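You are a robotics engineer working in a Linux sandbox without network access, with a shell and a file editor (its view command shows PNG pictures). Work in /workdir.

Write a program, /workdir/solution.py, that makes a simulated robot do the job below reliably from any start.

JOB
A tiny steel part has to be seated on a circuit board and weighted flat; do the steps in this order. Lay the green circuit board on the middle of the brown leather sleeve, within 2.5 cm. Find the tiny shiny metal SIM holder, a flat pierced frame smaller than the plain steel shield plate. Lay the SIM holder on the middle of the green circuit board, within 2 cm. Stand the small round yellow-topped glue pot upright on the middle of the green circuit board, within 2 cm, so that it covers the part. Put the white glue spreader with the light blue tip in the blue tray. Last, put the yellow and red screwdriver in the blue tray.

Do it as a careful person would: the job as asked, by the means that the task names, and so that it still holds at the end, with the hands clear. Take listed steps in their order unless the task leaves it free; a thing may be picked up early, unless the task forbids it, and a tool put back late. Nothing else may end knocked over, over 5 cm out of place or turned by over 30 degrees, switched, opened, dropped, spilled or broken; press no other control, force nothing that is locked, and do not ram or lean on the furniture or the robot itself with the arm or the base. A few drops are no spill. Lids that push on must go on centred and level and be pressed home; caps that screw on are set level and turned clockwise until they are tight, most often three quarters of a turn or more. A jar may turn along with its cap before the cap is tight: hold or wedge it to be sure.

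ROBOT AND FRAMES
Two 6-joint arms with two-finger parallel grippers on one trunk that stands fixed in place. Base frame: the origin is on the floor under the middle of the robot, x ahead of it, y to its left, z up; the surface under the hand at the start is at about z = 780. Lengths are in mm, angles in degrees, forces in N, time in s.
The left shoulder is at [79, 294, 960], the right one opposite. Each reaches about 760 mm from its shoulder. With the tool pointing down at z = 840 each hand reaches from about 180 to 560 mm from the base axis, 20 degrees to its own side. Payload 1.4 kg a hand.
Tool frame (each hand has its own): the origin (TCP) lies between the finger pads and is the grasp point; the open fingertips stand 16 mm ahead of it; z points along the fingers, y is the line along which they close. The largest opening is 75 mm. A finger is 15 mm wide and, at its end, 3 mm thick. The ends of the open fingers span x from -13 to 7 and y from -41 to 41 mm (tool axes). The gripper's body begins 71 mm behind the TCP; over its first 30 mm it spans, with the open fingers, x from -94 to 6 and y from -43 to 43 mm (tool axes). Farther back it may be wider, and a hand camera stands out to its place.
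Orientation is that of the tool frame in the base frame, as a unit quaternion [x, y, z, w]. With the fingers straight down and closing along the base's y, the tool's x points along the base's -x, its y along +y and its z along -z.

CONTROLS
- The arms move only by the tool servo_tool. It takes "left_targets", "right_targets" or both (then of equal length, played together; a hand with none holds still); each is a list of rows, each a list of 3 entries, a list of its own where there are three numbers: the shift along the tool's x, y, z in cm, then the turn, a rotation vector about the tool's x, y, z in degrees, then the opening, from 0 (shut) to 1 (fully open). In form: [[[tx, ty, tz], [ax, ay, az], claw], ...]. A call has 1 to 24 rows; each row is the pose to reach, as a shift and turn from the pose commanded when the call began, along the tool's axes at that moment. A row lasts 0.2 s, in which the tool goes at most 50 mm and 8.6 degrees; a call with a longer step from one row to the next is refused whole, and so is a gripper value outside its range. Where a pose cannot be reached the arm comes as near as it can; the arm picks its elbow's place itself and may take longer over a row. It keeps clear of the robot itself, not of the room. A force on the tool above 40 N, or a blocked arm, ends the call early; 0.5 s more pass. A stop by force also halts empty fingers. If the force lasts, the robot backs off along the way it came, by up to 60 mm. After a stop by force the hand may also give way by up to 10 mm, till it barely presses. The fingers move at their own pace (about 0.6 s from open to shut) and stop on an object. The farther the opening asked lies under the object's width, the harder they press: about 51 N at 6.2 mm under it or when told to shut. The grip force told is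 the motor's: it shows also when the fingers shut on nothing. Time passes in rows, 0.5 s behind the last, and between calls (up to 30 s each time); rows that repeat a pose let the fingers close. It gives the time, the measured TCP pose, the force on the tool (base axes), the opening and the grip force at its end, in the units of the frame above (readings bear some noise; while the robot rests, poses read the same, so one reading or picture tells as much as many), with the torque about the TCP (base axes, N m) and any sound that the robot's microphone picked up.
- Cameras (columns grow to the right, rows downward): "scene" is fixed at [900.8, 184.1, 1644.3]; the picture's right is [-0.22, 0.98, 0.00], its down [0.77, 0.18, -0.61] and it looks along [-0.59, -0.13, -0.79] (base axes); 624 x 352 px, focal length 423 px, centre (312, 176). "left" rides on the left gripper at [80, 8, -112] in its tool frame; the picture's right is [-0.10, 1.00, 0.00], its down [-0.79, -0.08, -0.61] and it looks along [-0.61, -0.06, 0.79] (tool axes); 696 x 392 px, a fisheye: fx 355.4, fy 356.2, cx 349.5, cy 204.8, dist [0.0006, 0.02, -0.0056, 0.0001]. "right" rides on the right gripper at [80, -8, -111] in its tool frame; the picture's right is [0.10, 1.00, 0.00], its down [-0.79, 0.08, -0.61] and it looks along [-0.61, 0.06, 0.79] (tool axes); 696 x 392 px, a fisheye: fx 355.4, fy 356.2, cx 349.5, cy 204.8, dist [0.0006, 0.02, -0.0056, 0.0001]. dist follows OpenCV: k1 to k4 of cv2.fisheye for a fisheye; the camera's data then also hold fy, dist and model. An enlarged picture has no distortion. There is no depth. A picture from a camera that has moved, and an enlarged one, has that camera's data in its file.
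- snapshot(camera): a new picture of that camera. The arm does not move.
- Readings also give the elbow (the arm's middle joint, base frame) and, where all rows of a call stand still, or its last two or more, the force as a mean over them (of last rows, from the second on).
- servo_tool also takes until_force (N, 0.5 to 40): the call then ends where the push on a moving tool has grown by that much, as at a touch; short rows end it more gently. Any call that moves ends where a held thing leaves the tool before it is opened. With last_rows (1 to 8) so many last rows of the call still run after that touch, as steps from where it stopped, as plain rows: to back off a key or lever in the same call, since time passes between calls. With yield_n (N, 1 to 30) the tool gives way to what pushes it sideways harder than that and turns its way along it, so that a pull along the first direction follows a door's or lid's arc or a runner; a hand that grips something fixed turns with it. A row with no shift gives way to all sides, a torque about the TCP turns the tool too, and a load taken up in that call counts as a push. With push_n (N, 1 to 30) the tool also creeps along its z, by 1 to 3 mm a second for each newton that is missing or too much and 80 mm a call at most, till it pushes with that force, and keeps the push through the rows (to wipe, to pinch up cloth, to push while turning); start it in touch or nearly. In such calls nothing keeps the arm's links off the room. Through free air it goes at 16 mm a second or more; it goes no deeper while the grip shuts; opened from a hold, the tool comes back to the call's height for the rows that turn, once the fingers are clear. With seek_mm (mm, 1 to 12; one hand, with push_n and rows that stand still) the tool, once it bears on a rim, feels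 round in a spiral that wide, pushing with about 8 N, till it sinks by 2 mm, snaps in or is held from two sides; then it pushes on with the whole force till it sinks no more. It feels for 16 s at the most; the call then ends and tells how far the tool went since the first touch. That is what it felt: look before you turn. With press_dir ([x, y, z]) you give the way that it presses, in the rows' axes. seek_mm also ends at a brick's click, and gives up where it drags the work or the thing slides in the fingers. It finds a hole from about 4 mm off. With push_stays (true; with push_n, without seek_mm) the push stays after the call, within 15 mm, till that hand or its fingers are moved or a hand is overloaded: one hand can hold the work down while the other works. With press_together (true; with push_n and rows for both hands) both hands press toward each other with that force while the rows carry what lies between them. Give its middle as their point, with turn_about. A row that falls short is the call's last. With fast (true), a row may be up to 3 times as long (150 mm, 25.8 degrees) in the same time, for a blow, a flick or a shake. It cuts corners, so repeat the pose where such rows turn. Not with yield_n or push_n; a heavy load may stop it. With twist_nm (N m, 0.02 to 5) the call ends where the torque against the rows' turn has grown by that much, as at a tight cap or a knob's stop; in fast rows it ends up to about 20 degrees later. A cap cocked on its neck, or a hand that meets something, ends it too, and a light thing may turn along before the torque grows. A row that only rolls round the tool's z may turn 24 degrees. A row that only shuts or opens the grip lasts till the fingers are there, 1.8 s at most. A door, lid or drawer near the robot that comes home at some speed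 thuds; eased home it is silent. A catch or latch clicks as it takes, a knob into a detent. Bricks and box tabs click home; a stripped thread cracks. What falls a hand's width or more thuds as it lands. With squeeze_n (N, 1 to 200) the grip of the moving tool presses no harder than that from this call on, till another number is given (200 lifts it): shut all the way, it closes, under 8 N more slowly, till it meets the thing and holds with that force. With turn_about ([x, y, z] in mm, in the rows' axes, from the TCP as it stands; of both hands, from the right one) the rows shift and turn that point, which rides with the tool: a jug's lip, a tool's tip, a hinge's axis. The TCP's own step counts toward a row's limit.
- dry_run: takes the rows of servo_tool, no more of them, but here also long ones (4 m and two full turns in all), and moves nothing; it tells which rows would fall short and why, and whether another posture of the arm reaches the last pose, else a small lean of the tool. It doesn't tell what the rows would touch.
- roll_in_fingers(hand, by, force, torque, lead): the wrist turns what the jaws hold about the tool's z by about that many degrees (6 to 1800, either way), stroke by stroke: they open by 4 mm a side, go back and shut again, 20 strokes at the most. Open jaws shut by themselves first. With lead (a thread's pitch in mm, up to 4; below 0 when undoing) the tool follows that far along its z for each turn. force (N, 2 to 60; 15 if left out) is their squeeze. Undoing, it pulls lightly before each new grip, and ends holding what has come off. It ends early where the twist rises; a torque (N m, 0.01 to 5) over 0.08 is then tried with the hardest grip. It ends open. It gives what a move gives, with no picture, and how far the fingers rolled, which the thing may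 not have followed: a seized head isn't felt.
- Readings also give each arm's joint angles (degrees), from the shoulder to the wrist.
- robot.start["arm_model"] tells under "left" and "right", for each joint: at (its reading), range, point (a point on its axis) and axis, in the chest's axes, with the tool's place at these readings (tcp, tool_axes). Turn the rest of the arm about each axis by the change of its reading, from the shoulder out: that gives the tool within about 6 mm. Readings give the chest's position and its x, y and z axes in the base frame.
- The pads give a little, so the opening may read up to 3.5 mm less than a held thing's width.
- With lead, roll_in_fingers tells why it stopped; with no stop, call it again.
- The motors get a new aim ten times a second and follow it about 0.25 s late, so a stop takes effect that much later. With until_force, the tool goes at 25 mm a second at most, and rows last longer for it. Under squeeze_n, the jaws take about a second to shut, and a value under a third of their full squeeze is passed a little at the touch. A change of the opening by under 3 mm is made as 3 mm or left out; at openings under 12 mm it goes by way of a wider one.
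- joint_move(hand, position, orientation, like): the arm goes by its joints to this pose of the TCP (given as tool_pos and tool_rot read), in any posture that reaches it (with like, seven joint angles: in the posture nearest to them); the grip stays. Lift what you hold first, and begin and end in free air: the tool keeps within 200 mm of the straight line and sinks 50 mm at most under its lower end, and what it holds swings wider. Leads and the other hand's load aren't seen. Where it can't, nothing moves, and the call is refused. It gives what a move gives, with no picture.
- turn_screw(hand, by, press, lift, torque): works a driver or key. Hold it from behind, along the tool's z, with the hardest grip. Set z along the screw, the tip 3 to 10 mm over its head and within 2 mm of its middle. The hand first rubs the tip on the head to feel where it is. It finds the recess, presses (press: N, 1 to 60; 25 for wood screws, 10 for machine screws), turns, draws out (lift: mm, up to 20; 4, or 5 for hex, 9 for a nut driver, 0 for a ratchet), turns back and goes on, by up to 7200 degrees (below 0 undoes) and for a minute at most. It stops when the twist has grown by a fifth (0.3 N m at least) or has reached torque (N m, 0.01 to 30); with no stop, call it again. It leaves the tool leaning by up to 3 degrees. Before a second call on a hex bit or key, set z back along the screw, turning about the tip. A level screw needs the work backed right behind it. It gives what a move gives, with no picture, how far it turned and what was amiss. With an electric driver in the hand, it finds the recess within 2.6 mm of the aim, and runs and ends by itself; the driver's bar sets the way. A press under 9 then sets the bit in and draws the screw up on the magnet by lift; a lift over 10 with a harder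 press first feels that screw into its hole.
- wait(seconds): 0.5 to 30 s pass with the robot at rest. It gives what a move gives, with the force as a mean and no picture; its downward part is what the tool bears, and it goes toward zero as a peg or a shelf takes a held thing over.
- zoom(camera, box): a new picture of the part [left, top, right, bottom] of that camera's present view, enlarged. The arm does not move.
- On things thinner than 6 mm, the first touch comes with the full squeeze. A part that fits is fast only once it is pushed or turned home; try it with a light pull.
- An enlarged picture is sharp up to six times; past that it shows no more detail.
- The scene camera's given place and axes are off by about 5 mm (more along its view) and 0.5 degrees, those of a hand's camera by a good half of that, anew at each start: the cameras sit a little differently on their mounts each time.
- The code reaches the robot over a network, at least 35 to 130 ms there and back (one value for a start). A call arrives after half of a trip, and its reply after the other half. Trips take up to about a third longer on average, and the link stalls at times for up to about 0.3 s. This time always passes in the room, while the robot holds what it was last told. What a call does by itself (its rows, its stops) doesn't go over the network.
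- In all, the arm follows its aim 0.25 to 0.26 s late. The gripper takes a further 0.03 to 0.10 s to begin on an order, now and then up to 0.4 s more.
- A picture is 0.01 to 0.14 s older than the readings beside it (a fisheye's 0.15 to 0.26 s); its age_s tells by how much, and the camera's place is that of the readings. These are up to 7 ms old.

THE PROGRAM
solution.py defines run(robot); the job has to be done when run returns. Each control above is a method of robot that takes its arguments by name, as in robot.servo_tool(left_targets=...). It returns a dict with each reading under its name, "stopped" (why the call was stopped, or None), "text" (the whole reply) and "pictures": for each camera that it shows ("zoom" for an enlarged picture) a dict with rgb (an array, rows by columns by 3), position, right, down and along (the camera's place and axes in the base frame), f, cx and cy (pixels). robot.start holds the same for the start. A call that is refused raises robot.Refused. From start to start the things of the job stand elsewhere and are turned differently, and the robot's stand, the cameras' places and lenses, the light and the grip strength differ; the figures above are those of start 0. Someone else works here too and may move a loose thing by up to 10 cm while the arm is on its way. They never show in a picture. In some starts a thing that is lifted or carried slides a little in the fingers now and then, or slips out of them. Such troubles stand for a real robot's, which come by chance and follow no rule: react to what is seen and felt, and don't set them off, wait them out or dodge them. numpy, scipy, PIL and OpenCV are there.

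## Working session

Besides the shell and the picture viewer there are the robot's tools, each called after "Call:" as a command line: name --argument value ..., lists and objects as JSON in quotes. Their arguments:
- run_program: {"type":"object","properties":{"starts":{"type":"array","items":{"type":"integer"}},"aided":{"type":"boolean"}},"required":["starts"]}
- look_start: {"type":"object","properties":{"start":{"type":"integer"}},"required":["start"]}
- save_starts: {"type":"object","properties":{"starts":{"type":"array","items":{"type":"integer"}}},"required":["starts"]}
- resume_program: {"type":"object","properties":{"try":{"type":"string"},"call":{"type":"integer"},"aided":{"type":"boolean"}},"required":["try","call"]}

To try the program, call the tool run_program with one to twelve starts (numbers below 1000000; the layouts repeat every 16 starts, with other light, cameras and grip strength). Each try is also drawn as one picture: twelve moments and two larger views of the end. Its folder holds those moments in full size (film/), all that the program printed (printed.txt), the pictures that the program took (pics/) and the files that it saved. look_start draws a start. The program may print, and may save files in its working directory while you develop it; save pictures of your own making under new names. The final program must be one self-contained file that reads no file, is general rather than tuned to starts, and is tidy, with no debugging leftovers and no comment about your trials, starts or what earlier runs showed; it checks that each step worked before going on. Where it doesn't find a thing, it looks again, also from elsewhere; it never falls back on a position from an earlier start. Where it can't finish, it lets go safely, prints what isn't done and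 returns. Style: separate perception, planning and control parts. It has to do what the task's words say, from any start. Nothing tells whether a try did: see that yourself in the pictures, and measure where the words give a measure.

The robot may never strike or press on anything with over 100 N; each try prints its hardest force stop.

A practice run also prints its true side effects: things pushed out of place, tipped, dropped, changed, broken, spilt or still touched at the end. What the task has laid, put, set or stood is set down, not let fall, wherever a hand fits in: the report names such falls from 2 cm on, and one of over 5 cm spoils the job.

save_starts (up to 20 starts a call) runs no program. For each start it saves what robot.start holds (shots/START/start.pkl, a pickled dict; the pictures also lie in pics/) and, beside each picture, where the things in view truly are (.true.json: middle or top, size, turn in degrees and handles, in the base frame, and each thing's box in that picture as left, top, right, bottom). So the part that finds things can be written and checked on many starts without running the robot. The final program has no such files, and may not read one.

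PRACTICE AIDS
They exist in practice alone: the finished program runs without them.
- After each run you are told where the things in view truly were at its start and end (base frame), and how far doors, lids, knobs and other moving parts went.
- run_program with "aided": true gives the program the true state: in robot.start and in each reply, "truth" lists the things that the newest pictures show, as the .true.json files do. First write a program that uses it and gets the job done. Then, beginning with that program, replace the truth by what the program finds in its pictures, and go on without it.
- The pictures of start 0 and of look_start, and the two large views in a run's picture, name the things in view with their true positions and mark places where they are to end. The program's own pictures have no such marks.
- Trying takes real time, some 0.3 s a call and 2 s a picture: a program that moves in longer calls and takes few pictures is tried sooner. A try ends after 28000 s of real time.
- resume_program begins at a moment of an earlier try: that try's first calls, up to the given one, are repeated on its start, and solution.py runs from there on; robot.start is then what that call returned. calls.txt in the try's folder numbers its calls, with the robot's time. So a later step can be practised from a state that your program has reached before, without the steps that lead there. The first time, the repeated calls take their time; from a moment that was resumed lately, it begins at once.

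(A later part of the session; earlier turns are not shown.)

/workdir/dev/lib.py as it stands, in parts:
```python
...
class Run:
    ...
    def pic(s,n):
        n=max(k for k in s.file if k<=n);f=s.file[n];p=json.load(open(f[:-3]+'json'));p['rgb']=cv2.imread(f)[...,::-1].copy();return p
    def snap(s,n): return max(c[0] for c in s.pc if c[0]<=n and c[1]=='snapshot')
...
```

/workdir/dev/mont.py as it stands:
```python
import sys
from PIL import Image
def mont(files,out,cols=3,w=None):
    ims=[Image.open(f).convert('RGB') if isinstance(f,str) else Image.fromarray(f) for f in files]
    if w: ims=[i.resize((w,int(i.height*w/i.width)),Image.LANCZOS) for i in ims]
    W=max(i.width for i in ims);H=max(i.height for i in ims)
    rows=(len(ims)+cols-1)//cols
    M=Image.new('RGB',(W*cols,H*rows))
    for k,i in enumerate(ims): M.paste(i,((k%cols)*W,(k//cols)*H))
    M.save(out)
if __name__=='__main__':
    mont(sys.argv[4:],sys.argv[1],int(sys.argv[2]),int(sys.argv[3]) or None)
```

```bash
cd /workdir; cat dev/parts/50_model.py dev/parts/55_obstacles.py dev/parts/60_plan.py
```

```text
# ======================================================================================
# Planning: the arm model
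# ======================================================================================

class ArmModel:
    """Kinematics of one arm (yaw, three pitches, yaw, roll) and the error of its readings."""

    JOINTS = [0, 1, 3, 4, 5, 6]
    AHEAD = np.radians([0, 0, 90, 0, 90, 0])

    def __init__(self, start, name):
        self.name = name
        self.shift, self.twist = np.zeros(3), np.eye(3)
        data = start["arm_model"][name]
        chest = Pose(start["chest position"], np.array(start["chest axes"]).T)
        self.at = np.radians(data["at"])[self.JOINTS]
        self.limits = np.radians(data["range"])[self.JOINTS]
        self.points = chest.apply(np.array(data["point"])[self.JOINTS])
        self.axes = unit(np.array(data["axis"])[self.JOINTS] @ chest.R.T)
        axes = Rotation.from_matrix(np.array(data["tool_axes"]).T).as_matrix()
        self.tool = chest @ Pose(data["tcp"], axes)
        links = self.links(self.AHEAD)
        self.ahead = links[-1] @ self.tool
        points = np.array([link.apply(p) for link, p in zip(links, self.points)])
        self.signs = np.sign([(link.R @ a)[k] for link, a, k in zip(links, self.axes, (2, 1, 1, 1, 2, 0))])
        self.base = points[0]
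        wrist = np.array([points[4][0], self.base[1], points[5][2]])
        self.to_wrist = wrist - self.ahead.p
        plane = [complex(p[0] - self.base[0], -p[2]) for p in (*points[1:4], wrist)]
        self.shoulder = plane[0]
        self.upper, self.fore, self.last = np.diff(plane)

    def links(self, joints):
        frames, frame = [], Pose(np.zeros(3), np.eye(3))
        for point, axis, angle in zip(self.points, self.axes, joints - self.at):
            rotation = turn(axis * angle)
            frame = frame @ Pose(point - rotation @ point, rotation)
            frames.append(frame)
        return frames

    def calibrate(self, reading, true):
        self.shift, self.twist = true.p - reading.p, reading.R.T @ true.R

    def true(self, reading):
        return Pose(reading.p + self.shift, reading.R @ self.twist)

    def reading(self, true):
        return Pose(true.p - self.shift, true.R @ self.twist.T)

    def pose(self, joints):
        return self.true(self.links(joints)[-1] @ self.tool)

    def joints(self, pose):
        return self.solve(self.reading(pose))[0]

    def room(self, pose):
        return self.solve(self.reading(pose))[1]

    def within_reach(self, pose):
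        """The pose, moved toward the arm's comfortable distance as far as is needed to reach it."""
        out = (pose.p - self.base) * [1, 1, 0]
        way = unit(out) * np.sign(380 - np.linalg.norm(out))
        tries = (pose.shifted(way * distance) for distance in range(0, 120, 3))
        return next((near for near in tries if self.room(near) > 4), pose)

    def solve(self, pose):
        """Joint angles for a pose as read, and the room left to the nearest limit (mm or degrees)."""
        relative = pose.R @ self.ahead.R.T
        wrist = pose.p + relative @ self.to_wrist
        out = wrist - self.base
        yaw = np.arctan2(out[1], out[0])
        n = yaw_turn(-yaw) @ relative
        pitch = np.arctan2(-n[2, 0], n[0, 0])
        span = complex(np.hypot(out[0], out[1]), -wrist[2]) - self.last * np.exp(1j * pitch) - self.shoulder
        upper, fore = abs(self.upper), abs(self.fore)
        bend = np.arccos(np.clip((abs(span) ** 2 - upper ** 2 - fore ** 2) / (2 * upper * fore), -1, 1))
        elbow = bend - np.angle(self.fore / self.upper)
        shoulder = np.angle(span / (self.upper + self.fore * np.exp(1j * elbow)))
        angles = [yaw, shoulder, elbow, pitch - shoulder - elbow,
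                  np.arcsin(np.clip(n[1, 0], -1, 1)), np.arctan2(-n[1, 2], n[1, 1])]
        joints = self.AHEAD + self.signs * wrap(np.array(angles))
        room = np.degrees(np.minimum(joints - self.limits[:, 0], self.limits[:, 1] - joints))
        return joints, min(room.min(), upper + fore - abs(span))

    def bearing(self, point):
        return np.arctan2(point[1] - self.base[1], point[0] - self.base[0])


def tool_axes(yaw, lean=0.0):
    """Tool axes pointing down with the camera behind, facing yaw, fingers leaning out ahead."""
    return yaw_turn(yaw) @ turn([0.0, -lean, 0.0]) @ np.diag([-1.0, 1.0, -1.0])



# ======================================================================================
# Planning: obstacles
# ======================================================================================

def block(xs, ys, zs, spacing):
    """Points that fill a box."""
    return np.array(list(itertools.product(*(
        np.linspace(low, high, int(np.ceil((high - low) / spacing)) + 1) for low, high in (xs, ys, zs)))))


@functools.cache
def hand_points(width):
    """Points on the outside of a hand with that opening, in the tool frame."""
    parts = []
    for z in (16, 12, 8, 2, -6, -16, -26, -36, -44, -52, -66):
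        front, back, outer = (np.interp(-z, -FINGER_SECTIONS[:, 0], FINGER_SECTIONS[:, k]) for k in (1, 2, 3))
        section = block((back, front), (0, outer), (z, z), 7 if z > -10 else 14)
        parts += [finger_points(section, side, width) for side in (-1, 1)]
    parts.append(block((-94, 6), (-43, 43), (-88, -66), 22))
    parts.append(block((-72, -16), (-28, 28), (-190, -110), 28))
    parts.append(block((10, 98), (-20, 20), (-132, -108), 22))
    return np.vstack(parts)


class HeightMap:
    """Heights above the table on the bench grid."""

    RADII = np.array([0.0, 2.0, 5.0, 9.0, 14.0, 22.0])

    def __init__(self, heights):
        tops = np.where(heights > 0, heights + TABLE_Z, 0).astype(np.float32)
        self.grown = np.stack([tops] + [cv2.dilate(tops, disc(r / GRID_STEP)) for r in self.RADII[1:]], axis=-1)

    def tops(self, points):
        """For each point and each of the radii: the highest top that near."""
        return self.grown[bench_cells(points)]

    def clearances(self, points, floor):
        """About how far each point is from the nearest obstacle that rises above the floor."""
        tops = self.tops(points)
        above = points[:, 2:] - tops * (tops > floor + 0.5)
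        beside = np.hypot(self.RADII[:-1], np.maximum(above[:, 1:], 0)).min(axis=1)
        return np.minimum(np.minimum(above[:, 0], beside), self.RADII[-1])


class Obstacles:
    """The known things, which must not be touched, and the clutter, whose height is a bound."""

    def __init__(self, things, clutter, contents, table):
        spots = bench_grid(GRID_STEP)
        heights = np.where(contents, TRAY_FLOOR + 7.0, 0.0)
        for thing in things:
            distance = thing.distance(spots)
            solid = (distance < 0) & ((distance > -TRAY_WALL) | (thing.shape is not TRAY))
            heights[solid] = np.maximum(heights[solid], thing.top - TABLE_Z)
        self.known, self.clutter = HeightMap(heights), HeightMap(clutter)
        self.table = table

    def cost(self, points, floor, wanted=10.0):
        """Grows as the points come near obstacles; steeply where they would meet a known one."""
        known = self.known.clearances(points, floor).min()
        clutter = np.maximum(12.0 - self.clutter.clearances(points, floor), 0)
        return (3.0 * max(wanted - known, 0) + 40.0 * max(2.0 - known, 0)
                + 0.5 * clutter.max() + 5.0 * clutter.mean())

    def lift(self, points, margin):
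        """How far the points must be raised to pass over everything."""
        tops = np.maximum(self.known.tops(points)[:, -2], self.clutter.tops(points)[:, -3])
        return (np.maximum(tops, TABLE_Z) + margin - points[:, 2]).max()

    def on_table(self, spots, radius):
        """Whether spots lie that far inside the table's near edge."""
        return self.table.on_table(spots - [radius, 0, 0])


# ======================================================================================
# Planning: grasps, places and paths
# ======================================================================================

IMPOSSIBLE = 1e4


@dataclass(frozen=True)
class Grip:
    """A kind of hold on a thing: where along it, with the jaws how turned, how wide and how hard.

    The open jaws leave `slack` on each side and may miss the place by `tolerance`. Their tips
    end `tip_gap` above the thing's foot; at zero they feel for the surface. A round thing may
    be taken from any side of its axis, and then `tip_gap` is how far they reach past the axis.
    """
    place: float
    angle: float
    width: float
    squeeze: float
    slack: float
    tolerance: float
    tip_gap: float = 0.0
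    cost: float = 0.0
    lean_cost: float = 0.7
    leans: tuple = (-15, -10, -5, 0, 4, 8, 12, 16, 20, 25, 30, 36, 44)


GRIPS = {
    BOARD: (Grip(0, 0, 38, 15, 9, 5, lean_cost=1.0), Grip(0, 90, 58, 15, 9, 5, cost=12, lean_cost=1.0)),
    SIM: (Grip(-16.3, 0, 19.5, 8, 8, 2.5, lean_cost=2.0, leans=(-5, 0, 4, 8, 12)),
          Grip(-16.3, 0, 19.5, 7, 8, 1.4, cost=40, lean_cost=1.5, leans=(16, 20, 25)),
          Grip(-2, 0, 16, 5, 9, 4, cost=28, lean_cost=0.7, leans=(25, 30, 36, 44))),
    POT: tuple(Grip(0, angle, 42, 20, 10, 4, tip_gap=4) for angle in range(0, 180, 15)),
    SPREADER: tuple(Grip(place, 0, 11, 20, 11, 5, cost=cost) for place, cost in ((-3, 0), (-22, 15), (16, 15))),
    SCREWDRIVER: (Grip(50, 0, 21, 45, 7, 3.5, tip_gap=8, lean_cost=0.4, leans=tuple(range(-50, 51, 10))),),
}


@dataclass
class Grasp:
    """A grip with the tool's pose in the thing's frame."""
    shape: Shape
    grip: Grip
    hold: Pose
    spin: float
    cost: float

    @property
    def opening(self):
        return min(self.grip.width + 2 * self.grip.slack, FULL_OPENING)

    def approach(self, pose):
        """The direction in which the tool backs away from the thing at that pose."""
        return way_out(pose @ self.hold)


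def way_out(tool):
    """The steepest direction in which the fingers slide off what is between them."""
    closing = tool.R[:, 1]
    return unit(UP - closing * closing[2])


def grasps(shape):
    for grip, flip, spin in itertools.product(GRIPS[shape], (0, 180), range(-75, 76, 5) if shape.round else [0]):
        for lean in grip.leans:
            axes = turn([np.radians(spin), 0, 0]) @ tool_axes(np.radians(grip.angle + flip), np.radians(lean))
            if shape.round:
                origin = [grip.place, 0, 0] - axes[:, 2] * (TIP_Z - grip.tip_gap)
            else:
                origin = [grip.place, 0, 0] - axes @ [np.interp(lean, (-16, 16), (-4.0, 5.3)), 0, TIP_Z]
                origin[2] = grip.tip_gap - shape.level - (TIP_CORNERS @ axes[2]).min()
            yield Grasp(shape, grip, Pose(origin, axes), np.radians(spin),
                        grip.cost + grip.lean_cost * (abs(lean) + abs(spin)))


def pose_cost(arm, grasp, pose, obstacles):
    """What speaks against holding a thing at that pose: little reach to spare, or obstacles."""
    tool = pose @ grasp.hold
    room = min(arm.room(tool), arm.room(tool.shifted(12 * grasp.approach(pose))) + 2)
    if room < 6:
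        return IMPOSSIBLE
    points = tool.apply(hand_points(grasp.opening))
    return 1.5 * max(22 - room, 0) + obstacles.cost(points, pose.p[2] - grasp.shape.level)


def ranked_grasps(arm, thing, obstacles, failures):
    """Costs and grasps, cheapest first; a grip costs more for each time that it failed this arm."""
    rated = [(g.cost + 20 * failures[arm, g.grip] + pose_cost(arm, g, thing.pose, obstacles), g)
             for g in grasps(thing.shape)]
    return sorted((pair for pair in rated if pair[0] < IMPOSSIBLE), key=lambda pair: pair[0])


def best_place(arm, grasp, places, obstacles):
    """The cost and pose of the best of the places, given as such pairs, cheapest first."""
    best = (IMPOSSIBLE, None)
    spins = (0, -20, 20, -40, 40) if grasp.spin else (0,)
    for (cost, pose), spin in itertools.product(places, spins):
        if cost + 0.5 * abs(spin) < best[0]:
            pose = Pose(pose.p, pose.R @ turn([np.radians(spin) - grasp.spin, 0, 0]))
            cost += 0.5 * abs(spin) + pose_cost(arm, grasp, pose, obstacles)
            best = min(best, (cost, pose), key=lambda pair: pair[0])
    return best


def places_on(shape, base):
    """Poses of a thing on the middle of another; lengthwise looks best."""
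    centre = np.array([*base.centre[:2], base.top + shape.level])
    places = [(6.0 * abs(np.sin(angle)) * bool(shape.period), Pose(centre, yaw_turn(base.yaw + angle)))
              for angle in np.radians(np.arange(0, 360, 15))]
    return sorted(places, key=lambda pair: pair[0])


def free_places(shape, centres, yaws, obstacles, count):
    """The poses, among the given middles and turns, that leave a thing the most space."""
    body = body_points(shape)
    rated = [(obstacles.cost(pose.apply(body), TABLE_Z, 20.0), pose)
             for pose in (Pose(c, yaw_turn(yaw)) for c, yaw in itertools.product(centres, yaws))]
    return sorted(rated, key=lambda pair: pair[0])[:count]


def places_in(shape, tray, obstacles):
    floor = tray.foot + TRAY_FLOOR + shape.level - tray.centre[2]
    centres = tray.pose.apply(block((-64, 64), (-96, 96), (floor, floor), 8))
    return free_places(shape, centres, tray.yaw + np.radians([0, 90, 180, 270]), obstacles, 120)


def relay_places(shape, arm, obstacles):
    """Poses on the bare table from which that arm can take the thing with an upright hand."""
    spots = bench_grid(24.0).reshape(-1, 3)
    reach = np.linalg.norm(spots[:, :2] - arm.base[:2], axis=1)
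    bare = obstacles.on_table(spots, shape.radius)
    centres = spots[bare & (reach > 300) & (reach < 440)] + UP * shape.level
    return free_places(shape, centres, np.radians(np.arange(0, 360, 45)), obstacles, 400)


@functools.cache
def body_points(shape):
    """Points on a thing's underside, in its own frame."""
    x, y = shape.size[:2] / 2
    return block((-x, x), (-y, y), (-shape.level, -shape.level), 8)


@dataclass
class Plan:
    cost: float
    arm: ArmModel
    grasp: Grasp
    place: Pose
    relay: bool = False


def plan_move(arm, thing, places, obstacles, failures):
    """The best way for an arm to bring a thing to one of the places."""
    best = Plan(IMPOSSIBLE, arm, None, None)
    for cost, grasp in ranked_grasps(arm, thing, obstacles, failures)[:14]:
        if cost < best.cost:
            place_cost, place = best_place(arm, grasp, places, obstacles)
            best = min(best, Plan(cost + place_cost, arm, grasp, place), key=lambda plan: plan.cost)
    return best


def plan_path(arm, start, end, points, obstacles, margin):
    """Tool poses from start to end that keep the points (tool frame) above the obstacles."""
    first, last = arm.joints(start), arm.joints(end)
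    shares = np.linspace(0, 1, 2 + int(np.degrees(np.abs(last - first).max()) / 2.5))
    path = [start] + [arm.pose(first + (last - first) * share) for share in shares[1:-1]] + [end]
    heights = np.array([pose.p[2] + obstacles.lift(pose.apply(points), margin) for pose in path])
    heights = np.maximum(heights, start.p[2] + (end.p[2] - start.p[2]) * shares)
    heights = np.minimum(np.maximum.accumulate(heights), np.maximum.accumulate(heights[::-1])[::-1])
    heights = ndimage.uniform_filter1d(ndimage.maximum_filter1d(heights, 5), 5)
    raised = [arm.within_reach(pose.shifted(UP * (z - pose.p[2]))) for pose, z in zip(path, heights)]
    return [start] + raised + [end]


def viewpoint(arm, point):
    """A tool pose from which the hand's camera overlooks a point and the cloth before it."""
    bearing = arm.bearing(point)
    spot = np.array([*point[:2], TABLE_Z + 115]) - 75 * heading(bearing)
    lean = np.interp(flat_distance(spot, arm.base), (400, 560), (0.0, 0.45))
    return arm.within_reach(Pose(spot, tool_axes(bearing, lean)))


def search_points():
    """Points from whose viewpoints the hands overlook all of the bench that they can reach."""
    ys = (480, 300, 120, -60, -240, -420)
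    return [np.array([x, y, TABLE_Z]) for x, row in ((380, ys), (600, ys[::-1])) for y in row]
```

```bash
cd /workdir; cat dev/parts/70_hand.py dev/devlog.py dev/wrapper.py dev/build.sh dev/ed.py dev/lib.py dev/replay.py; nproc
```

```text
# ======================================================================================
# Control: one hand
# ======================================================================================

class Setback(Exception):
    """Something went wrong that another attempt may put right."""


class Hand:
    """Moves an arm by true tool poses, correcting for its soft joints by readings and pictures."""

    MAX_ROWS = 24
    ROW_TURN = np.radians(7.0)

    def __init__(self, robot, name):
        self.robot, self.name = robot, name
        self.arm = ArmModel(robot.start, name)
        self._note(robot.start)
        self.command = self.reading
        self.claw = 1.0
        self.camera = HandCamera(robot, name, self.reading)
        self.located = self.sure = self.parked = False
        self.tips_farther = 0.0

    @property
    def pose(self):
        return self.arm.true(self.reading)

    def is_near(self, goal, distance):
        shift, rotation = self.pose.gap(goal)
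        return np.linalg.norm(shift) < distance and np.linalg.norm(rotation) < 0.35

    def _note(self, reply):
        rotation = Rotation.from_quat(reply[f"{self.name}_tool_rot"])
        self.reading = Pose(reply[f"{self.name}_tool_pos"], rotation.as_matrix())
        self.width = reply[f"{self.name}_grip_width"]

    def _play(self, commands, **options):
        self.parked = False
        for first in range(0, len(commands), self.MAX_ROWS):
            batch = commands[first:first + self.MAX_ROWS]
            steps = [self.command.inverse() @ command for command in batch]
            rows = [[(step.p / 10).tolist(), np.degrees(turn_vector(step.R)).tolist(), self.claw] for step in steps]
            try:
                reply = self.robot.servo_tool(**{f"{self.name}_targets": rows}, **options)
            except self.robot.Refused as refusal:
                raise Setback(f"a move was refused: {refusal}") from refusal
            self._note(reply)
            self.command = self.reading if reply["stopped"] else batch[-1]
            if reply["stopped"]:
                raise Setback(reply["stopped"])

    def _follow(self, commands, pace):
        """Go along a line of commanded poses, easing in and out, at most pace mm a row."""
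        gaps = [a.gap(b) for a, b in itertools.pairwise(commands)]
        efforts = [max(np.linalg.norm(shift) / pace, np.linalg.norm(rotation) / self.ROW_TURN, 1e-6)
                   for shift, rotation in gaps]
        marks = np.concatenate([[0], np.cumsum(efforts)])
        speeds = np.ones(int(np.ceil(marks[-1])) + (marks[-1] > 2))
        speeds[[0, -1]] = 0.5
        rows = []
        for mark in np.cumsum(speeds) / speeds.sum() * marks[-1]:
            k = min(np.searchsorted(marks, mark), len(gaps)) - 1
            share = (mark - marks[k]) / efforts[k]
            rows.append(commands[k].moved(share * gaps[k][0], share * gaps[k][1]))
        self._play(rows + rows[-1:])

    def nudge(self, shift, rotation=np.zeros(3), pace=8.0):
        self._follow([self.command, self.command.moved(shift, rotation)], pace)

    def travel(self, goal, obstacles, load=None):
        """Go to a pose in free air, over all obstacles. load: points of what is held (tool frame)."""
        points = hand_points(FULL_OPENING) if load is None else np.vstack([hand_points(FULL_OPENING), load])
        path = plan_path(self.arm, self.arm.true(self.command), goal, points, obstacles, 25.0)
        self._follow([self.arm.reading(pose) for pose in path], 32.0 if load is None else 20.0)

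    def park(self, obstacles=None):
        """Go out of the scene camera's way."""
        if self.parked:
            return
        side = np.sign(self.arm.base[1])
        rest = Pose(self.arm.base * [1, 1, 0] + [160, 120 * side, TABLE_Z + 200], tool_axes(0.5 * side))
        self.claw = 1.0
        if obstacles is not None:
            self.travel(self.arm.true(rest), obstacles)
        try:
            self._note(self.robot.joint_move(hand=self.name, position=rest.p.tolist(),
                                             orientation=Rotation.from_matrix(rest.R).as_quat().tolist()))
            self.command = rest
        except self.robot.Refused:
            self._follow([self.command, rest], 32.0)
        self.parked = True

    def settle(self, goal, tolerance=1.5):
        """Push the command on until the tool is at the goal; it may stay a little above it."""
        for _ in range(6):
            shift, rotation = self.pose.gap(goal)
            if np.hypot(*shift[:2]) < tolerance and -2 * tolerance < shift[2] < tolerance \
                    and np.linalg.norm(rotation) < 0.012 * tolerance:
                return
            self.nudge(0.9 * shift, 0.9 * rotation)
            if np.linalg.norm(self.command.p - self.reading.p) > 35:
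                raise Setback("the hand does not follow its command")

    def lower(self, goal, feel=True):
        """Sink until the tool bears on something near the goal; without feel, stop just above it."""
        stalled = 0.0
        while True:
            shift, rotation = self.pose.gap(goal)
            height, push = -shift[2], self.reading.p[2] - self.command.p[2]
            if (stalled > 3 and push > 11 + 1.5 * max(height - 4, 0)) or (height < 1.5 and not feel):
                return
            if push > 30 or height < -20:
                raise Setback("the hand does not come down where it should")
            steer = 0.6 * (stalled < 8)
            step = np.clip(0.55 * height, 2.0 if feel else 1.2, 10.0)
            self.nudge(np.append(steer * shift[:2], -step), steer * rotation)
            sunk = height - (self.pose.p[2] - goal.p[2])
            stalled = stalled + step - sunk if sunk < 0.45 * step else 0.0

    def touch(self, level):
        """Learn from the fingertips resting at that level how far they are from the camera."""
        tips = self.pose.apply(TIP_CORNERS)
        ray = unit(tips[1] - self.camera.view.pose.p)
        farther = (level - tips[:, 2].min()) / ray[2]
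        if self.sure and -4.5 < self.tips_farther + farther < 7.5:
            self.arm.shift += ray * farther
            self.camera.mount = self.camera.mount.shifted(-farther * ray @ self.pose.R)
            self.tips_farther += farther

    def withdraw(self, direction, distance):
        """Back away until the tool has truly gone that far."""
        start = self.pose
        for gone in (3.0, 10.0, distance):
            goal = self.arm.within_reach(start.shifted(direction * gone))
            for _ in range(8):
                shift, rotation = self.pose.gap(goal)
                if shift @ direction < 0.25 * gone:
                    break
                self.nudge(0.8 * shift + 2 * direction, 0.5 * rotation, 4.0 + gone / 4)

    def open(self, width):
        self.claw = float(np.clip(width / FULL_OPENING, 0, 1))
        self._grip()

    def shut(self, squeeze):
        self.claw = 0.0
        self._grip(squeeze_n=squeeze)

    def _grip(self, **options):
        for _ in range(6):
            before = self.width
            self._play([self.command] * 3, **options)
            if abs(self.width - before) < 0.4 or abs(self.width - self.claw * FULL_OPENING) < 1:
                return

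    def rest(self):
        """Wait until the arm has stopped creeping."""
        for _ in range(5):
            before = self.reading
            self._note(self.robot.wait(seconds=0.5))
            if np.linalg.norm(self.reading.p - before.p) < 0.8:
                return

    def look(self, cloth):
        """Take a picture and learn from it how far the readings are off."""
        self.rest()
        if not self.camera.mount_fitted and self.width > 25 and self.claw > 0:
            self.camera.fit(self.width)
        true = self.camera.look(cloth, self.pose, self.width, not self.located)
        if true is None and self.located:
            true = self.camera.look(cloth, self.pose, self.width, True)
        if true is not None:
            self.arm.calibrate(self.reading, true)
            self.located = True
        self.sure = true is not None
"""tracing wrapper: runs sol.run with logs in trace.txt and log.pkl (no pictures; see pics/)"""
import sys,time,pickle,traceback,numpy as np
import sol
np.set_printoptions(precision=1,suppress=True,linewidth=200)
NAMES={'brown leather phone sleeve':sol.SLEEVE,'green circuit board':sol.BOARD,'sim holder':sol.SIM,'screen glue pot':sol.POT,'glue spreader':sol.SPREADER,'yellow and red screwdriver':sol.SCREWDRIVER,'parts tray':sol.TRAY}
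class R:
    def __init__(s,r): s._r=r;s.start=r.start;s.Refused=r.Refused;s.n=0;s.truth={};s.last=r.start;s.log=[]
    def __getattr__(s,n):
        f=getattr(s._r,n)
        def g(**k):
            s.n+=1;r=f(**k)
            for t in r.get('truth',[]):
                if t['name'] in NAMES and 'centre' in t: s.truth[NAMES[t['name']]]=t
            if 'time' in r: s.last=r
            s.log.append((s.n,n,k,{a:b for a,b in r.items() if a not in('pictures','text')}))
            return r
        return g
def nm(sh): return sh.name.split()[-1][:6]
def run(robot,main=None):
    r=R(robot);out=open('trace.txt','w');t0=time.time();finds=[]
    def log(*a): print('%d %.0fs/%.0f'%(r.n,r.last['time'],time.time()-t0),*a,file=out,flush=True)
    def th(t):
        if t is None: return 'None'
        s='%s %s y%.0f s%.2f'%(nm(t.shape),t.centre,np.degrees(t.yaw),t.score);x=r.truth.get(t.shape)
        if x: s+=' T%s y%.0f t%s'%(np.array(x['centre']).astype(int),x['yaw']+90*(t.shape is sol.SIM),x.get('tilt'))
        return s
    def hs(h): return 'p%s lag%s F%s w%.1f f%.1f'%(h.pose.p,h.reading.p-h.command.p,np.array(r.last[h.name+'_contact_force']).round().astype(int),h.width,r.last[h.name+'_grip_force'])
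    def wrap(o,name,after):
        f=getattr(o,name)
        def g(*a,**k):
            n0=r.n
            try: x=f(*a,**k)
            except Exception as e: log(name,'!!',repr(e)[:150]);raise
            s=after(x,r.n-n0,*a,**k)
            if s: log(name,s)
            return x
        setattr(o,name,g)
    def err(h,g): d,w=g.gap(h.pose);return 'err%s %s'%(d,np.degrees(w))
    H=sol.Hand;J=sol.Job
    wrap(H,'settle',lambda x,n,h,g,*a,**k:'%d %s lag%s'%(n,err(h,g),h.reading.p-h.command.p))
    wrap(H,'lower',lambda x,n,h,g,*a,**k:'%d %s %s'%(n,err(h,g),hs(h)))
    for m in('withdraw','travel','shut'): wrap(H,m,lambda x,n,h,*a,**k:'%d %s'%(n,hs(h)))
    wrap(H,'look',lambda x,n,h,*a:'%s %s d%s E%s'%(h.name,h.sure,h.arm.shift,np.degrees(sol.turn_vector(h.arm.twist))))
    wrap(H,'touch',lambda x,n,h,*a:'%.1f'%h.tips_farther)
    def see(x,n,c,e,*a,**k):
        finds.append(dict(n=r.n,hand=c.name,pose=(c.view.pose.p,c.view.pose.R),mount=(c.mount.p,c.mount.R),width=c.width,gains=c.view.gains,shape=e.shape.name,centre=e.centre,yaw=e.yaw,args=a[:1],cover=[(t.shape.name,t.centre,t.yaw) for t in (a[1] if len(a)>1 else ())],found=x and (x.centre,x.yaw,x.score)))
        return 'r%.0f %s'%(a[0],th(x))+(' d%s'%(x.centre-e.centre) if x else ' '+nm(e.shape))
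    wrap(sol.HandCamera,'see',see)
    wrap(sol.HandCamera,'fit',lambda x,n,c,w:'%s %s %s'%(c.name,c.mount_fitted,c.mount.p))
    wrap(sol.Bench,'survey',lambda x,n,b:' '.join('%s %.2f'%(nm(s),b.things[s].score if s in b.shown else -1) for s in sol.SHAPES))
    wrap(sol.Bench,'confirm',lambda x,n,b,s:'%s %s'%(x,th(b.things.get(s))))
    def pl(p):
        z=p.grasp.hold.R[:,2];return '%s cost %.0f relay %s tilt %.0f spin %.0f w%.0f place %s'%(p.arm.name,p.cost,p.relay,np.degrees(np.arccos(-z[2])),np.degrees(p.grasp.spin),p.grasp.grip.width,p.place.p)
    wrap(J,'plan',lambda x,n,*a:pl(x))
    wrap(J,'triangulate',lambda x,n,j,s:th(j.things[s]))
    wrap(J,'do',lambda x,n,j,s:'======== %s %s'%(s.words,x))
    try: (main or sol.run)(r)
    except Exception: log(traceback.format_exc());print(traceback.format_exc()[-700:])
    finally: pickle.dump((r.log,finds),open('log.pkl','wb'))
import sys; sys.path.insert(0,'/workdir/dev')
import devlog
def run(robot): devlog.run(robot)
#!/bin/bash
cd /workdir; cat dev/parts/*.py > dev/sol.py
def edit(p,*pairs):
    p='/workdir/dev/parts/'+p;s=open(p).read()
    for a,b in pairs:
        if isinstance(a,tuple):
            i=s.index(a[0]);j=s.index(a[1],i+1) if a[1] else len(s);s=s[:i]+b+s[j:]
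        else:
            assert a in s,(p,a)
            s=s.replace(a,b)
    open(p,'w').write(s)
import sys,pickle,json,glob,os,time;sys.path.insert(0,'/workdir/dev')
from sol import *; import sol
from mont import mont
np.set_printoptions(precision=1,suppress=True,linewidth=200)
SH={s.name:s for s in SHAPES}
class Run:
    def __init__(s,tag):
        s.dir=glob.glob(f'/workdir/runs/{tag}' if '_' in tag else f'/workdir/runs/{tag}_*')[0];s.calls,s.finds=pickle.load(open(s.dir+'/log.pkl','rb'))
        fs=sorted([f for f in glob.glob(s.dir+'/pics/*.png') if not os.path.basename(f).startswith('000')],key=lambda f:int(os.path.basename(f).split('_')[0]))
        s.pc=[c for c in s.calls if c[1] in('zoom','snapshot')];assert len(fs)==len(s.pc),(len(fs),len(s.pc))
        s.file={c[0]:f for c,f in zip(s.pc,fs)};s.call={c[0]:c for c in s.calls}
    def pic(s,n):
        n=max(k for k in s.file if k<=n);f=s.file[n];p=json.load(open(f[:-3]+'json'));p['rgb']=cv2.imread(f)[...,::-1].copy();return p
    def snap(s,n): return max(c[0] for c in s.pc if c[0]<=n and c[1]=='snapshot')
    def view(s,f,whole=False):
        v=View(s.pic(s.snap(f['n']) if whole else f['n'])).placed(Pose(*f['pose']));v.gains=f['gains']
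        v.hidden=gripper_mask(v,Pose(*f['mount']),f['width'],1.5 if v.dist is not None else .5)
        return covered(v,[Thing(SH[a],b,c) for a,b,c in f['cover']])
    def at(s,n): return [f for f in s.finds if f['n']==n]
    def mosaics(s):
        out=[]
        for c in s.pc:
            if c[2]['camera']=='scene':
                if c[1]=='snapshot': out.append([c[0]])
                else: out[-1].append(c[0])
        return out
    def mosaic(s,k=0):
        m=s.mosaics()[k];w=View(s.pic(m[0]));g=colour_gains(w.rgb);vs=[View(s.pic(n)).placed(w.pose) for n in m[1:]]
        for v in vs: v.gains=g
        return vs
def shown(v,t=None):
    im=np.clip(v.rgb*v.gains,0,255).astype(np.uint8)
    if v.hidden is not None: cv2.drawContours(im,cv2.findContours(v.hidden,cv2.RETR_LIST,cv2.CHAIN_APPROX_NONE)[0],-1,(255,0,255),1)
    if t is not None:
        x,y=t.shape.size[:2]/2;o=np.array(box(-x,x,-y,y) if t.shape.period else circle(x))
        cv2.polylines(im,[v.project(t.pose.apply(along_path(o,3)[0])).clip(-5000,5000).astype(np.int32)],True,(0,255,0),1)
    return im
if __name__=='__main__':
    # lib.py run cols width n n n...
    r=Run(sys.argv[1]);ims=[]
    for n in map(int,sys.argv[4:]):
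        f=r.at(n)
        if f: f=f[-1];ims.append(shown(r.view(f),f['found'] and Thing(SH[f['shape']],*f['found'])))
        else: ims.append(r.pic(n)['rgb'])
    mont(ims,'/tmp/a.png',int(sys.argv[2]),int(sys.argv[3]) or None)
import sys;sys.path.insert(0,'/workdir/dev')
from lib import *
import collections
def bench(r,k,things=None):
    b=Bench(None);sol.scene_mosaic=lambda robot:r.mosaic(k);b.survey();return b
def arms(lay):
    s=pickle.load(open(f'/workdir/shots/{lay}/start.pkl','rb'));return [ArmModel(s,h) for h in HANDS]
2
```

```bash
cd /workdir; dev/build.sh; for s in 7 14 3 27; do echo == $s; grep -n "look\|====\|tray" runs/014_start$s/trace.txt | awk '/glue pot on the SIM/{f=1} f' | cut -c1-150; done
```

```text
== 7
130:330 296s/568 do ======== stand the glue pot on the SIM holder True
132:330 296s/568 confirm True tray [ 427.2 -220.5  820. ] y0 s0.59 T[ 420 -220  800] y0 t0
135:334 310s/585 look right True d[15.9 -6.  -3.6] E[ 0.2  4.1 -4.9]
139:341 319s/595 look right True d[17.  -6.7 -4.5] E[ 0.5  4.2 -4.8]
143:355 333s/614 look right True d[16.6 -6.8 -2.9] E[ 0.6  4.1 -5. ]
149:366 350s/640 look right True d[10.3  0.5 -0.5] E[-0.9  3.1 -5.1]
150:366 350s/641 see r16 tray [ 427.1 -224.7  820. ] y0 s0.52 T[ 420 -220  800] y0 t0 d[-0.1 -4.2  0. ]
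154:372 356s/652 look right False d[10.3  0.5 -0.5] E[-0.9  3.1 -5.1]
158:388 374s/680 look right True d[10.4 -0.9 -0. ] E[-0.9  3.2 -5. ]
161:414 380s/697 survey tray 0.57 sleeve 0.93 board 0.60 holder -1.00 pot 0.87 spread 0.84 screwd 0.98
163:414 380s/697 confirm True tray [ 425.3 -222.4  820. ] y0 s0.57 T[ 418 -220  800] y0 t0
164:414 380s/697 do ======== put the glue spreader in the tray True
166:414 380s/697 confirm True tray [ 425.3 -222.4  820. ] y0 s0.57 T[ 418 -220  800] y0 t0
168:417 391s/710 look left True d[ 6.  -1.1  0.9] E[-1.2 -0.  -2. ]
175:425 409s/742 look right True d[  6.1   0.8 -11.8] E[ 1.9 -2.5 -5.6]
179:429 419s/759 look right True d[  4.7   3.7 -11.4] E[ 1.9 -2.3 -5.5]
183:433 424s/768 look right True d[  3.9   4.2 -12. ] E[ 2.5 -2.6 -5.6]
188:447 443s/823 look right False d[  3.9   4.2 -12. ] E[ 2.5 -2.6 -5.6]
189:447 443s/823 see r16 None tray
190:447 443s/824 see r115 None tray
193:454 452s/845 look right False d[  3.9   4.2 -12. ] E[ 2.5 -2.6 -5.6]
197:478 476s/902 look right False d[  3.9   4.2 -12. ] E[ 2.5 -2.6 -5.6]
200:503 482s/923 survey tray 0.51 sleeve 0.94 board 0.61 holder -1.00 pot 0.87 spread 0.85 screwd 0.96
202:503 482s/923 confirm True tray [ 425.7 -221.3  820. ] y0 s0.51 T[ 418 -220  800] y0 t0
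203:503 482s/923 do ======== put the screwdriver in the tray True
== 14
115:308 268s/515 do ======== stand the glue pot on the SIM holder True
117:308 268s/515 confirm True tray [ 434.4 -319.9  820. ] y1 s0.51 T[ 420 -320  800] y0 t0
120:311 278s/524 look right True d[14.4 -3.6 -0.7] E[ 0.1 -1.3  2.2]
124:318 289s/537 look right True d[13.7 -3.2 -1.3] E[ 0.1 -1.4  1.8]
128:329 300s/551 look right True d[13.9 -3.5 -0.7] E[ 0.1 -1.3  1.8]
134:341 317s/575 look right True d[13.1 -0.3  0.8] E[ 0.9 -0.5  2. ]
135:341 317s/575 see r16 tray [ 435.4 -321.1  820. ] y1 s0.48 T[ 420 -320  800] y0 t0 d[ 1.  -1.2  0. ]
139:346 322s/585 look right True d[13.4  0.3 -0.8] E[ 0.5 -0.5  1.9]
143:364 342s/613 look right True d[13.5 -0.8  0.6] E[ 0.8 -0.6  2. ]
146:391 346s/628 survey tray 0.48 sleeve 0.93 board 0.61 holder -1.00 pot 0.92 spread 0.86 screwd 0.96
148:391 346s/628 confirm True tray [ 434.3 -319.9  820. ] y0 s0.48 T[ 420 -320  800] y0 t0
149:391 346s/628 do ======== put the glue spreader in the tray True
151:391 346s/628 confirm True tray [ 434.3 -319.9  820. ] y0 s0.48 T[ 420 -320  800] y0 t0
153:394 357s/637 look right True d[10.2 -1.3  0.7] E[ 0.9 -0.1  2.1]
159:398 366s/650 look right True d[11.6 -0.9  0.1] E[ 0.  -0.9  1.8]
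163:403 376s/664 look right True d[10.8 -0.7  1.5] E[-0.  -0.7  1.9]
167:408 382s/671 look right True d[12.1 -3.4  1.3] E[ 0.3 -0.8  2. ]
170:414 388s/681 look right True d[11.8 -3.5  0.2] E[ 0.1 -0.6  2.1]
174:423 397s/694 look right True d[11.9 -3.   1.9] E[ 0.2 -0.8  2.2]
179:437 417s/741 look right True d[ 9.5 -2.9  3.5] E[0.3 0.7 2.1]
180:437 417s/741 see r16 tray [ 428.3 -322.2  820. ] y0 s0.42 T[ 420 -320  800] y0 t0 d[-6.  -2.2  0. ]
184:443 423s/759 look right False d[ 9.5 -2.9  3.5] E[0.3 0.7 2.1]
188:456 437s/792 look right True d[ 7.6 -4.8  2.9] E[0.3 0.7 2.2]
191:482 443s/812 survey tray 0.42 sleeve 0.93 board 0.61 holder -1.00 pot 0.92 spread 0.87 screwd 0.91
193:482 443s/812 confirm True tray [ 433.9 -319.9  820. ] y0 s0.42 T[ 420 -320  800] y0 t0
194:482 443s/812 do ======== put the screwdriver in the tray True
== 3
150:417 382s/679 do ======== stand the glue pot on the SIM holder True
152:417 382s/679 confirm True tray [ 415.1 -264.6  820. ] y-1 s0.54 T[ 420 -270  800] y0 t0
155:420 394s/690 look right True d[-1.6 -0.5 -1.7] E[-0.9  0.7  0.4]
159:427 405s/705 look right True d[-2.  -0.4 -1.6] E[-1.1  0.6  0.3]
163:438 416s/722 look right True d[-1.9 -0.5 -1.7] E[-1.   0.7  0.2]
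169:452 438s/768 look right True d[-5.1  3.3  0.4] E[ 0.7  0.9 -0.1]
170:452 438s/768 see r16 tray [ 415.1 -259.3  820. ] y-0 s0.52 T[ 420 -270  800] y0 t0 d[0.  5.2 0. ]
174:458 444s/784 look right False d[-5.1  3.3  0.4] E[ 0.7  0.9 -0.1]
178:474 463s/825 look right True d[-5.1  2.8 -0.6] E[0.8 0.7 0.2]
181:501 468s/849 survey tray 0.49 sleeve 0.95 board 0.60 holder -1.00 pot 0.91 spread 0.81 screwd 0.98
183:501 468s/849 confirm True tray [ 414.7 -264.5  820. ] y-0 s0.49 T[ 420 -270  800] y0 t0
184:501 468s/849 do ======== put the glue spreader in the tray True
186:501 468s/849 confirm True tray [ 414.7 -264.5  820. ] y-0 s0.49 T[ 420 -270  800] y0 t0
188:505 481s/864 look left True d[-9.8  1.2  1.7] E[-0.1 -3.3 -5.4]
195:511 497s/892 look right True d[-2.8 -3.1 -3.9] E[1.2 0.1 0.3]
199:515 506s/909 look right True d[-2.8 -3.3 -4.8] E[ 1.2  0.1 -0. ]
203:520 512s/919 look right True d[-2.8 -1.7 -4.1] E[ 2.5 -0.4 -0.2]
208:536 534s/981 look right False d[-2.8 -1.7 -4.1] E[ 2.5 -0.4 -0.2]
209:536 534s/981 see r16 None tray
210:536 534s/981 see r115 None tray
213:543 542s/1002 look right False d[-2.8 -1.7 -4.1] E[ 2.5 -0.4 -0.2]
217:557 557s/1033 look right False d[-2.8 -1.7 -4.1] E[ 2.5 -0.4 -0.2]
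220:583 564s/1054 survey tray 0.44 sleeve 0.95 board 0.60 holder -1.00 pot 0.91 spread 0.83 screwd 0.93
222:583 564s/1054 confirm True tray [ 415.5 -264.9  820. ] y-0 s0.44 T[ 420 -270  800] y0 t0
223:583 564s/1054 do ======== put the screwdriver in the tray True
== 27
130:357 332s/613 do ======== stand the glue pot on the SIM holder True
132:357 332s/613 confirm True tray [ 407.8 -285.   820. ] y1 s0.46 T[ 420 -270  800] y0 t0
135:360 345s/626 look right True d[ -9.5 -11.9   4. ] E[ 0.5  0.7 -1.5]
139:366 353s/635 look right True d[ -9.8 -11.6   3. ] E[ 0.6  0.6 -1.9]
143:376 364s/650 look right True d[ -9.3 -12.    3.1] E[ 0.5  0.5 -1.6]
149:388 382s/686 look right True d[ -9.3 -12.1   2.4] E[-0.2 -0.6 -1.7]
150:388 382s/686 see r16 tray [ 415.3 -284.2  820. ] y0 s0.39 T[ 420 -270  800] y0 t0 d[7.5 0.8 0. ]
154:393 388s/697 look right True d[ -7.9 -14.9   2.5] E[ 0.  -0.6 -1.7]
158:407 404s/724 look right True d[ -8.1 -12.9   0.5] E[-0.3 -0.7 -1.6]
161:434 409s/748 survey tray 0.43 sleeve 0.94 board 0.52 holder -1.00 pot 0.92 spread 0.86 screwd 0.96
163:434 409s/748 confirm True tray [ 407.8 -285.   820. ] y0 s0.43 T[ 420 -270  800] y0 t0
164:434 409s/748 do ======== put the glue spreader in the tray True
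166:434 409s/748 confirm True tray [ 407.8 -285.   820. ] y0 s0.43 T[ 420 -270  800] y0 t0
168:437 421s/763 look right True d[-6.2 -9.9  2.3] E[-0.7  0.1 -2.1]
174:441 431s/784 look right True d[-6.3 -3.6  1.5] E[ 0.6  0.8 -1.9]
178:445 441s/801 look right True d[-5.5 -5.6 -1.2] E[ 0.2  0.7 -2. ]
182:450 447s/811 look right True d[-4.6 -5.3 -1.5] E[ 0.7  0.5 -2.1]
189:467 472s/881 look right True d[-11.1 -18.1   5.7] E[-2.3  0.1 -2.8]
193:483 491s/918 look right True d[-11.1 -20.    7.3] E[-2.6  0.1 -2.6]
196:509 495s/939 survey tray 0.46 sleeve 0.94 board 0.52 holder -1.00 pot 0.92 spread 0.89 screwd 0.95
198:509 495s/939 confirm True tray [ 407.8 -285.   820. ] y1 s0.46 T[ 420 -270  800] y0 t0
200:512 505s/949 look right True d[-16.3 -19.7  10.2] E[-1.5  0.9 -2.4]
206:516 511s/960 look right True d[-11.1 -20.3   7.1] E[-1.9  0.3 -2.2]
210:521 519s/973 look right True d[-11.7 -18.9   6.6] E[-2.3 -0.1 -2.5]
214:526 525s/983 look right True d[-11.5 -17.9   5.8] E[-2.1  0.2 -2.5]
221:539 540s/1016 look right True d[ -7.4 -19.    1.7] E[-1.8  0.8 -2.1]
225:556 560s/1051 look right True d[ -9.4 -20.8   3.3] E[-2.1 -0.  -2.7]
228:582 564s/1069 survey tray 0.45 sleeve 0.94 board 0.52 holder -1.00 pot 0.92 spread 0.89 screwd 0.94
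230:582 564s/1069 confirm True tray [ 407.8 -285.   820. ] y1 s0.45 T[ 420 -270  800] y0 t0
232:585 574s/1076 look right True d[-12.7 -21.4   8.6] E[-1.7  1.3 -2.8]
238:589 581s/1085 look right True d[ -8.3 -22.3   1.5] E[-1.9 -0.4 -2.7]
242:595 590s/1096 look right True d[ -8.4 -21.3  -0.3] E[-2.4 -1.1 -2.6]
246:599 595s/1102 look right True d[ -8.7 -20.2   0.4] E[-1.5 -2.5 -1.7]
253:612 611s/1125 look right True d[-10.8 -19.6   4.6] E[-2.  -0.2 -2.6]
257:627 628s/1149 look right True d[ -9.8 -18.4   4.6] E[-1.7 -0.  -2.6]
260:653 633s/1166 survey tray 0.46 sleeve 0.94 board 0.52 holder -1.00 pot 0.92 spread 0.89 screwd 0.96
262:653 633s/1166 confirm True tray [ 407.4 -284.6  820. ] y0 s0.46 T[ 420 -270  800] y0 t0
264:656 643s/1174 look right True d[-16.  -20.1   9.3] E[-1.3  0.8 -2.4]
270:660 649s/1189 look right True d[-10.2 -20.1   7.2] E[-1.8  0.5 -2.1]
274:665 658s/1201 look right True d[-12.1 -19.1   7.1] E[-2.3 -0.  -2.4]
278:673 666s/1215 look right True d[-11.5 -17.7   5.9] E[-1.7  0.3 -2.3]
285:689 684s/1255 look right False d[-11.5 -17.7   5.9] E[-1.7  0.3 -2.3]
289:704 702s/1290 look right True d[ -8.  -19.7   4.1] E[-2.1  0.4 -2.6]
292:730 707s/1313 survey tray 0.45 sleeve 0.94 board 0.52 holder -1.00 pot 0.92 spread 0.89 screwd 0.95
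294:730 707s/1313 confirm True tray [ 407.4 -285.   820. ] y0 s0.45 T[ 420 -270  800] y0 t0
296:733 717s/1322 look right True d[-12.2 -21.    6.2] E[-1.4  0.8 -2.8]
302:737 724s/1334 look right True d[ -8.2 -22.5   0.4] E[-2.  -0.9 -2.6]
306:742 732s/1345 look right True d[ -8.  -21.5   0.1] E[-2.2 -0.7 -2.7]
310:747 738s/1352 look right True d[ -8.1 -19.3   0. ] E[-1.5 -1.9 -2. ]
317:760 754s/1389 look right True d[-10.6 -18.6   3.4] E[-1.8 -0.4 -2.6]
321:776 773s/1424 look right True d[-10.4 -19.6   3. ] E[-1.7 -0.6 -2.6]
324:802 777s/1443 survey tray 0.46 sleeve 0.94 board 0.52 holder -1.00 pot 0.92 spread 0.89 screwd 0.96
326:802 777s/1443 confirm True tray [ 407.4 -284.9  820. ] y1 s0.46 T[ 420 -270  800] y0 t0
328:805 787s/1454 look right True d[-16.  -20.2   9.5] E[-1.4  0.6 -2.6]
334:809 794s/1467 look right True d[-10.9 -20.2   7. ] E[-1.8  0.4 -2.2]
338:815 803s/1485 look right True d[-11.5 -18.7   6.7] E[-2.3 -0.1 -2.5]
342:823 812s/1498 look right True d[-11.3 -16.7   5.6] E[-1.5  0.3 -2.6]
349:840 831s/1535 look right False d[-11.3 -16.7   5.6] E[-1.5  0.3 -2.6]
353:856 849s/1573 look right True d[ -8.2 -20.6   3.5] E[-2.5  0.3 -2.8]
356:882 854s/1593 survey tray 0.46 sleeve 0.94 board 0.52 holder -1.00 pot 0.92 spread 0.89 screwd 0.95
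358:882 854s/1593 confirm True tray [ 407.5 -284.9  820. ] y1 s0.46 T[ 420 -270  800] y0 t0
360:885 864s/1603 look right True d[-12.5 -20.9   7.5] E[-1.4  1.  -2.7]
366:889 870s/1617 look right True d[ -8.4 -22.5   1.5] E[-2.1 -0.6 -2.6]
370:894 878s/1630 look right True d[ -8.  -21.2   0.4] E[-2.1 -0.7 -2.5]
374:899 884s/1639 look right True d[ -8.2 -19.3   0.4] E[-1.5 -2.1 -2.1]
381:912 900s/1679 look right True d[ -9.7 -19.1   2.2] E[-1.3 -0.6 -2.4]
385:928 918s/1716 look right True d[ -9.8 -19.3   4.8] E[-1.8  0.1 -2.4]
388:954 923s/1737 survey tray 0.46 sleeve 0.94 board 0.52 holder -1.00 pot 0.92 spread 0.89 screwd 0.95
390:954 923s/1737 confirm True tray [ 407.5 -284.9  820. ] y1 s0.46 T[ 420 -270  800] y0 t0
392:957 932s/1745 look right True d[-16.1 -20.2   9.6] E[-1.4  0.8 -2.5]
398:961 939s/1756 look right True d[-10.2 -20.2   7.4] E[-1.9  0.6 -2.2]
402:966 947s/1765 look right True d[-11.7 -18.8   6.5] E[-2.1  0.  -2.4]
406:980 962s/1786 look right True d[-11.5 -17.5   5.9] E[-1.8  0.2 -2.4]
413:997 981s/1830 look right False d[-11.5 -17.5   5.9] E[-1.8  0.2 -2.4]
417:1012 999s/1862 look right True d[ -8.2 -20.2   3.5] E[-2.2  0.3 -2.7]
420:1038 1004s/1884 survey tray 0.46 sleeve 0.94 board 0.52 holder -1.00 pot 0.92 spread 0.89 screwd 0.95
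422:1038 1004s/1884 confirm True tray [ 407.5 -284.9  820. ] y1 s0.46 T[ 420 -270  800] y0 t0
423:1038 1004s/1884 do ======== put the screwdriver in the tray False
```

```bash
cd /workdir; cat > /tmp/t.py <<'E'
import sys;sys.path.insert(0,'/workdir/dev')
from lib import *
ims=[]
for tag,ns in (('014_start7',(366,372,446,454,478)),('014_start3',(452,535,543,557))):
    r=Run(tag)
    for n in ns: ims.append(r.pic(r.snap(n))['rgb'])
mont(ims,'/tmp/a.png',3,520)
E
python /tmp/t.py
```

```text
(no output)
```

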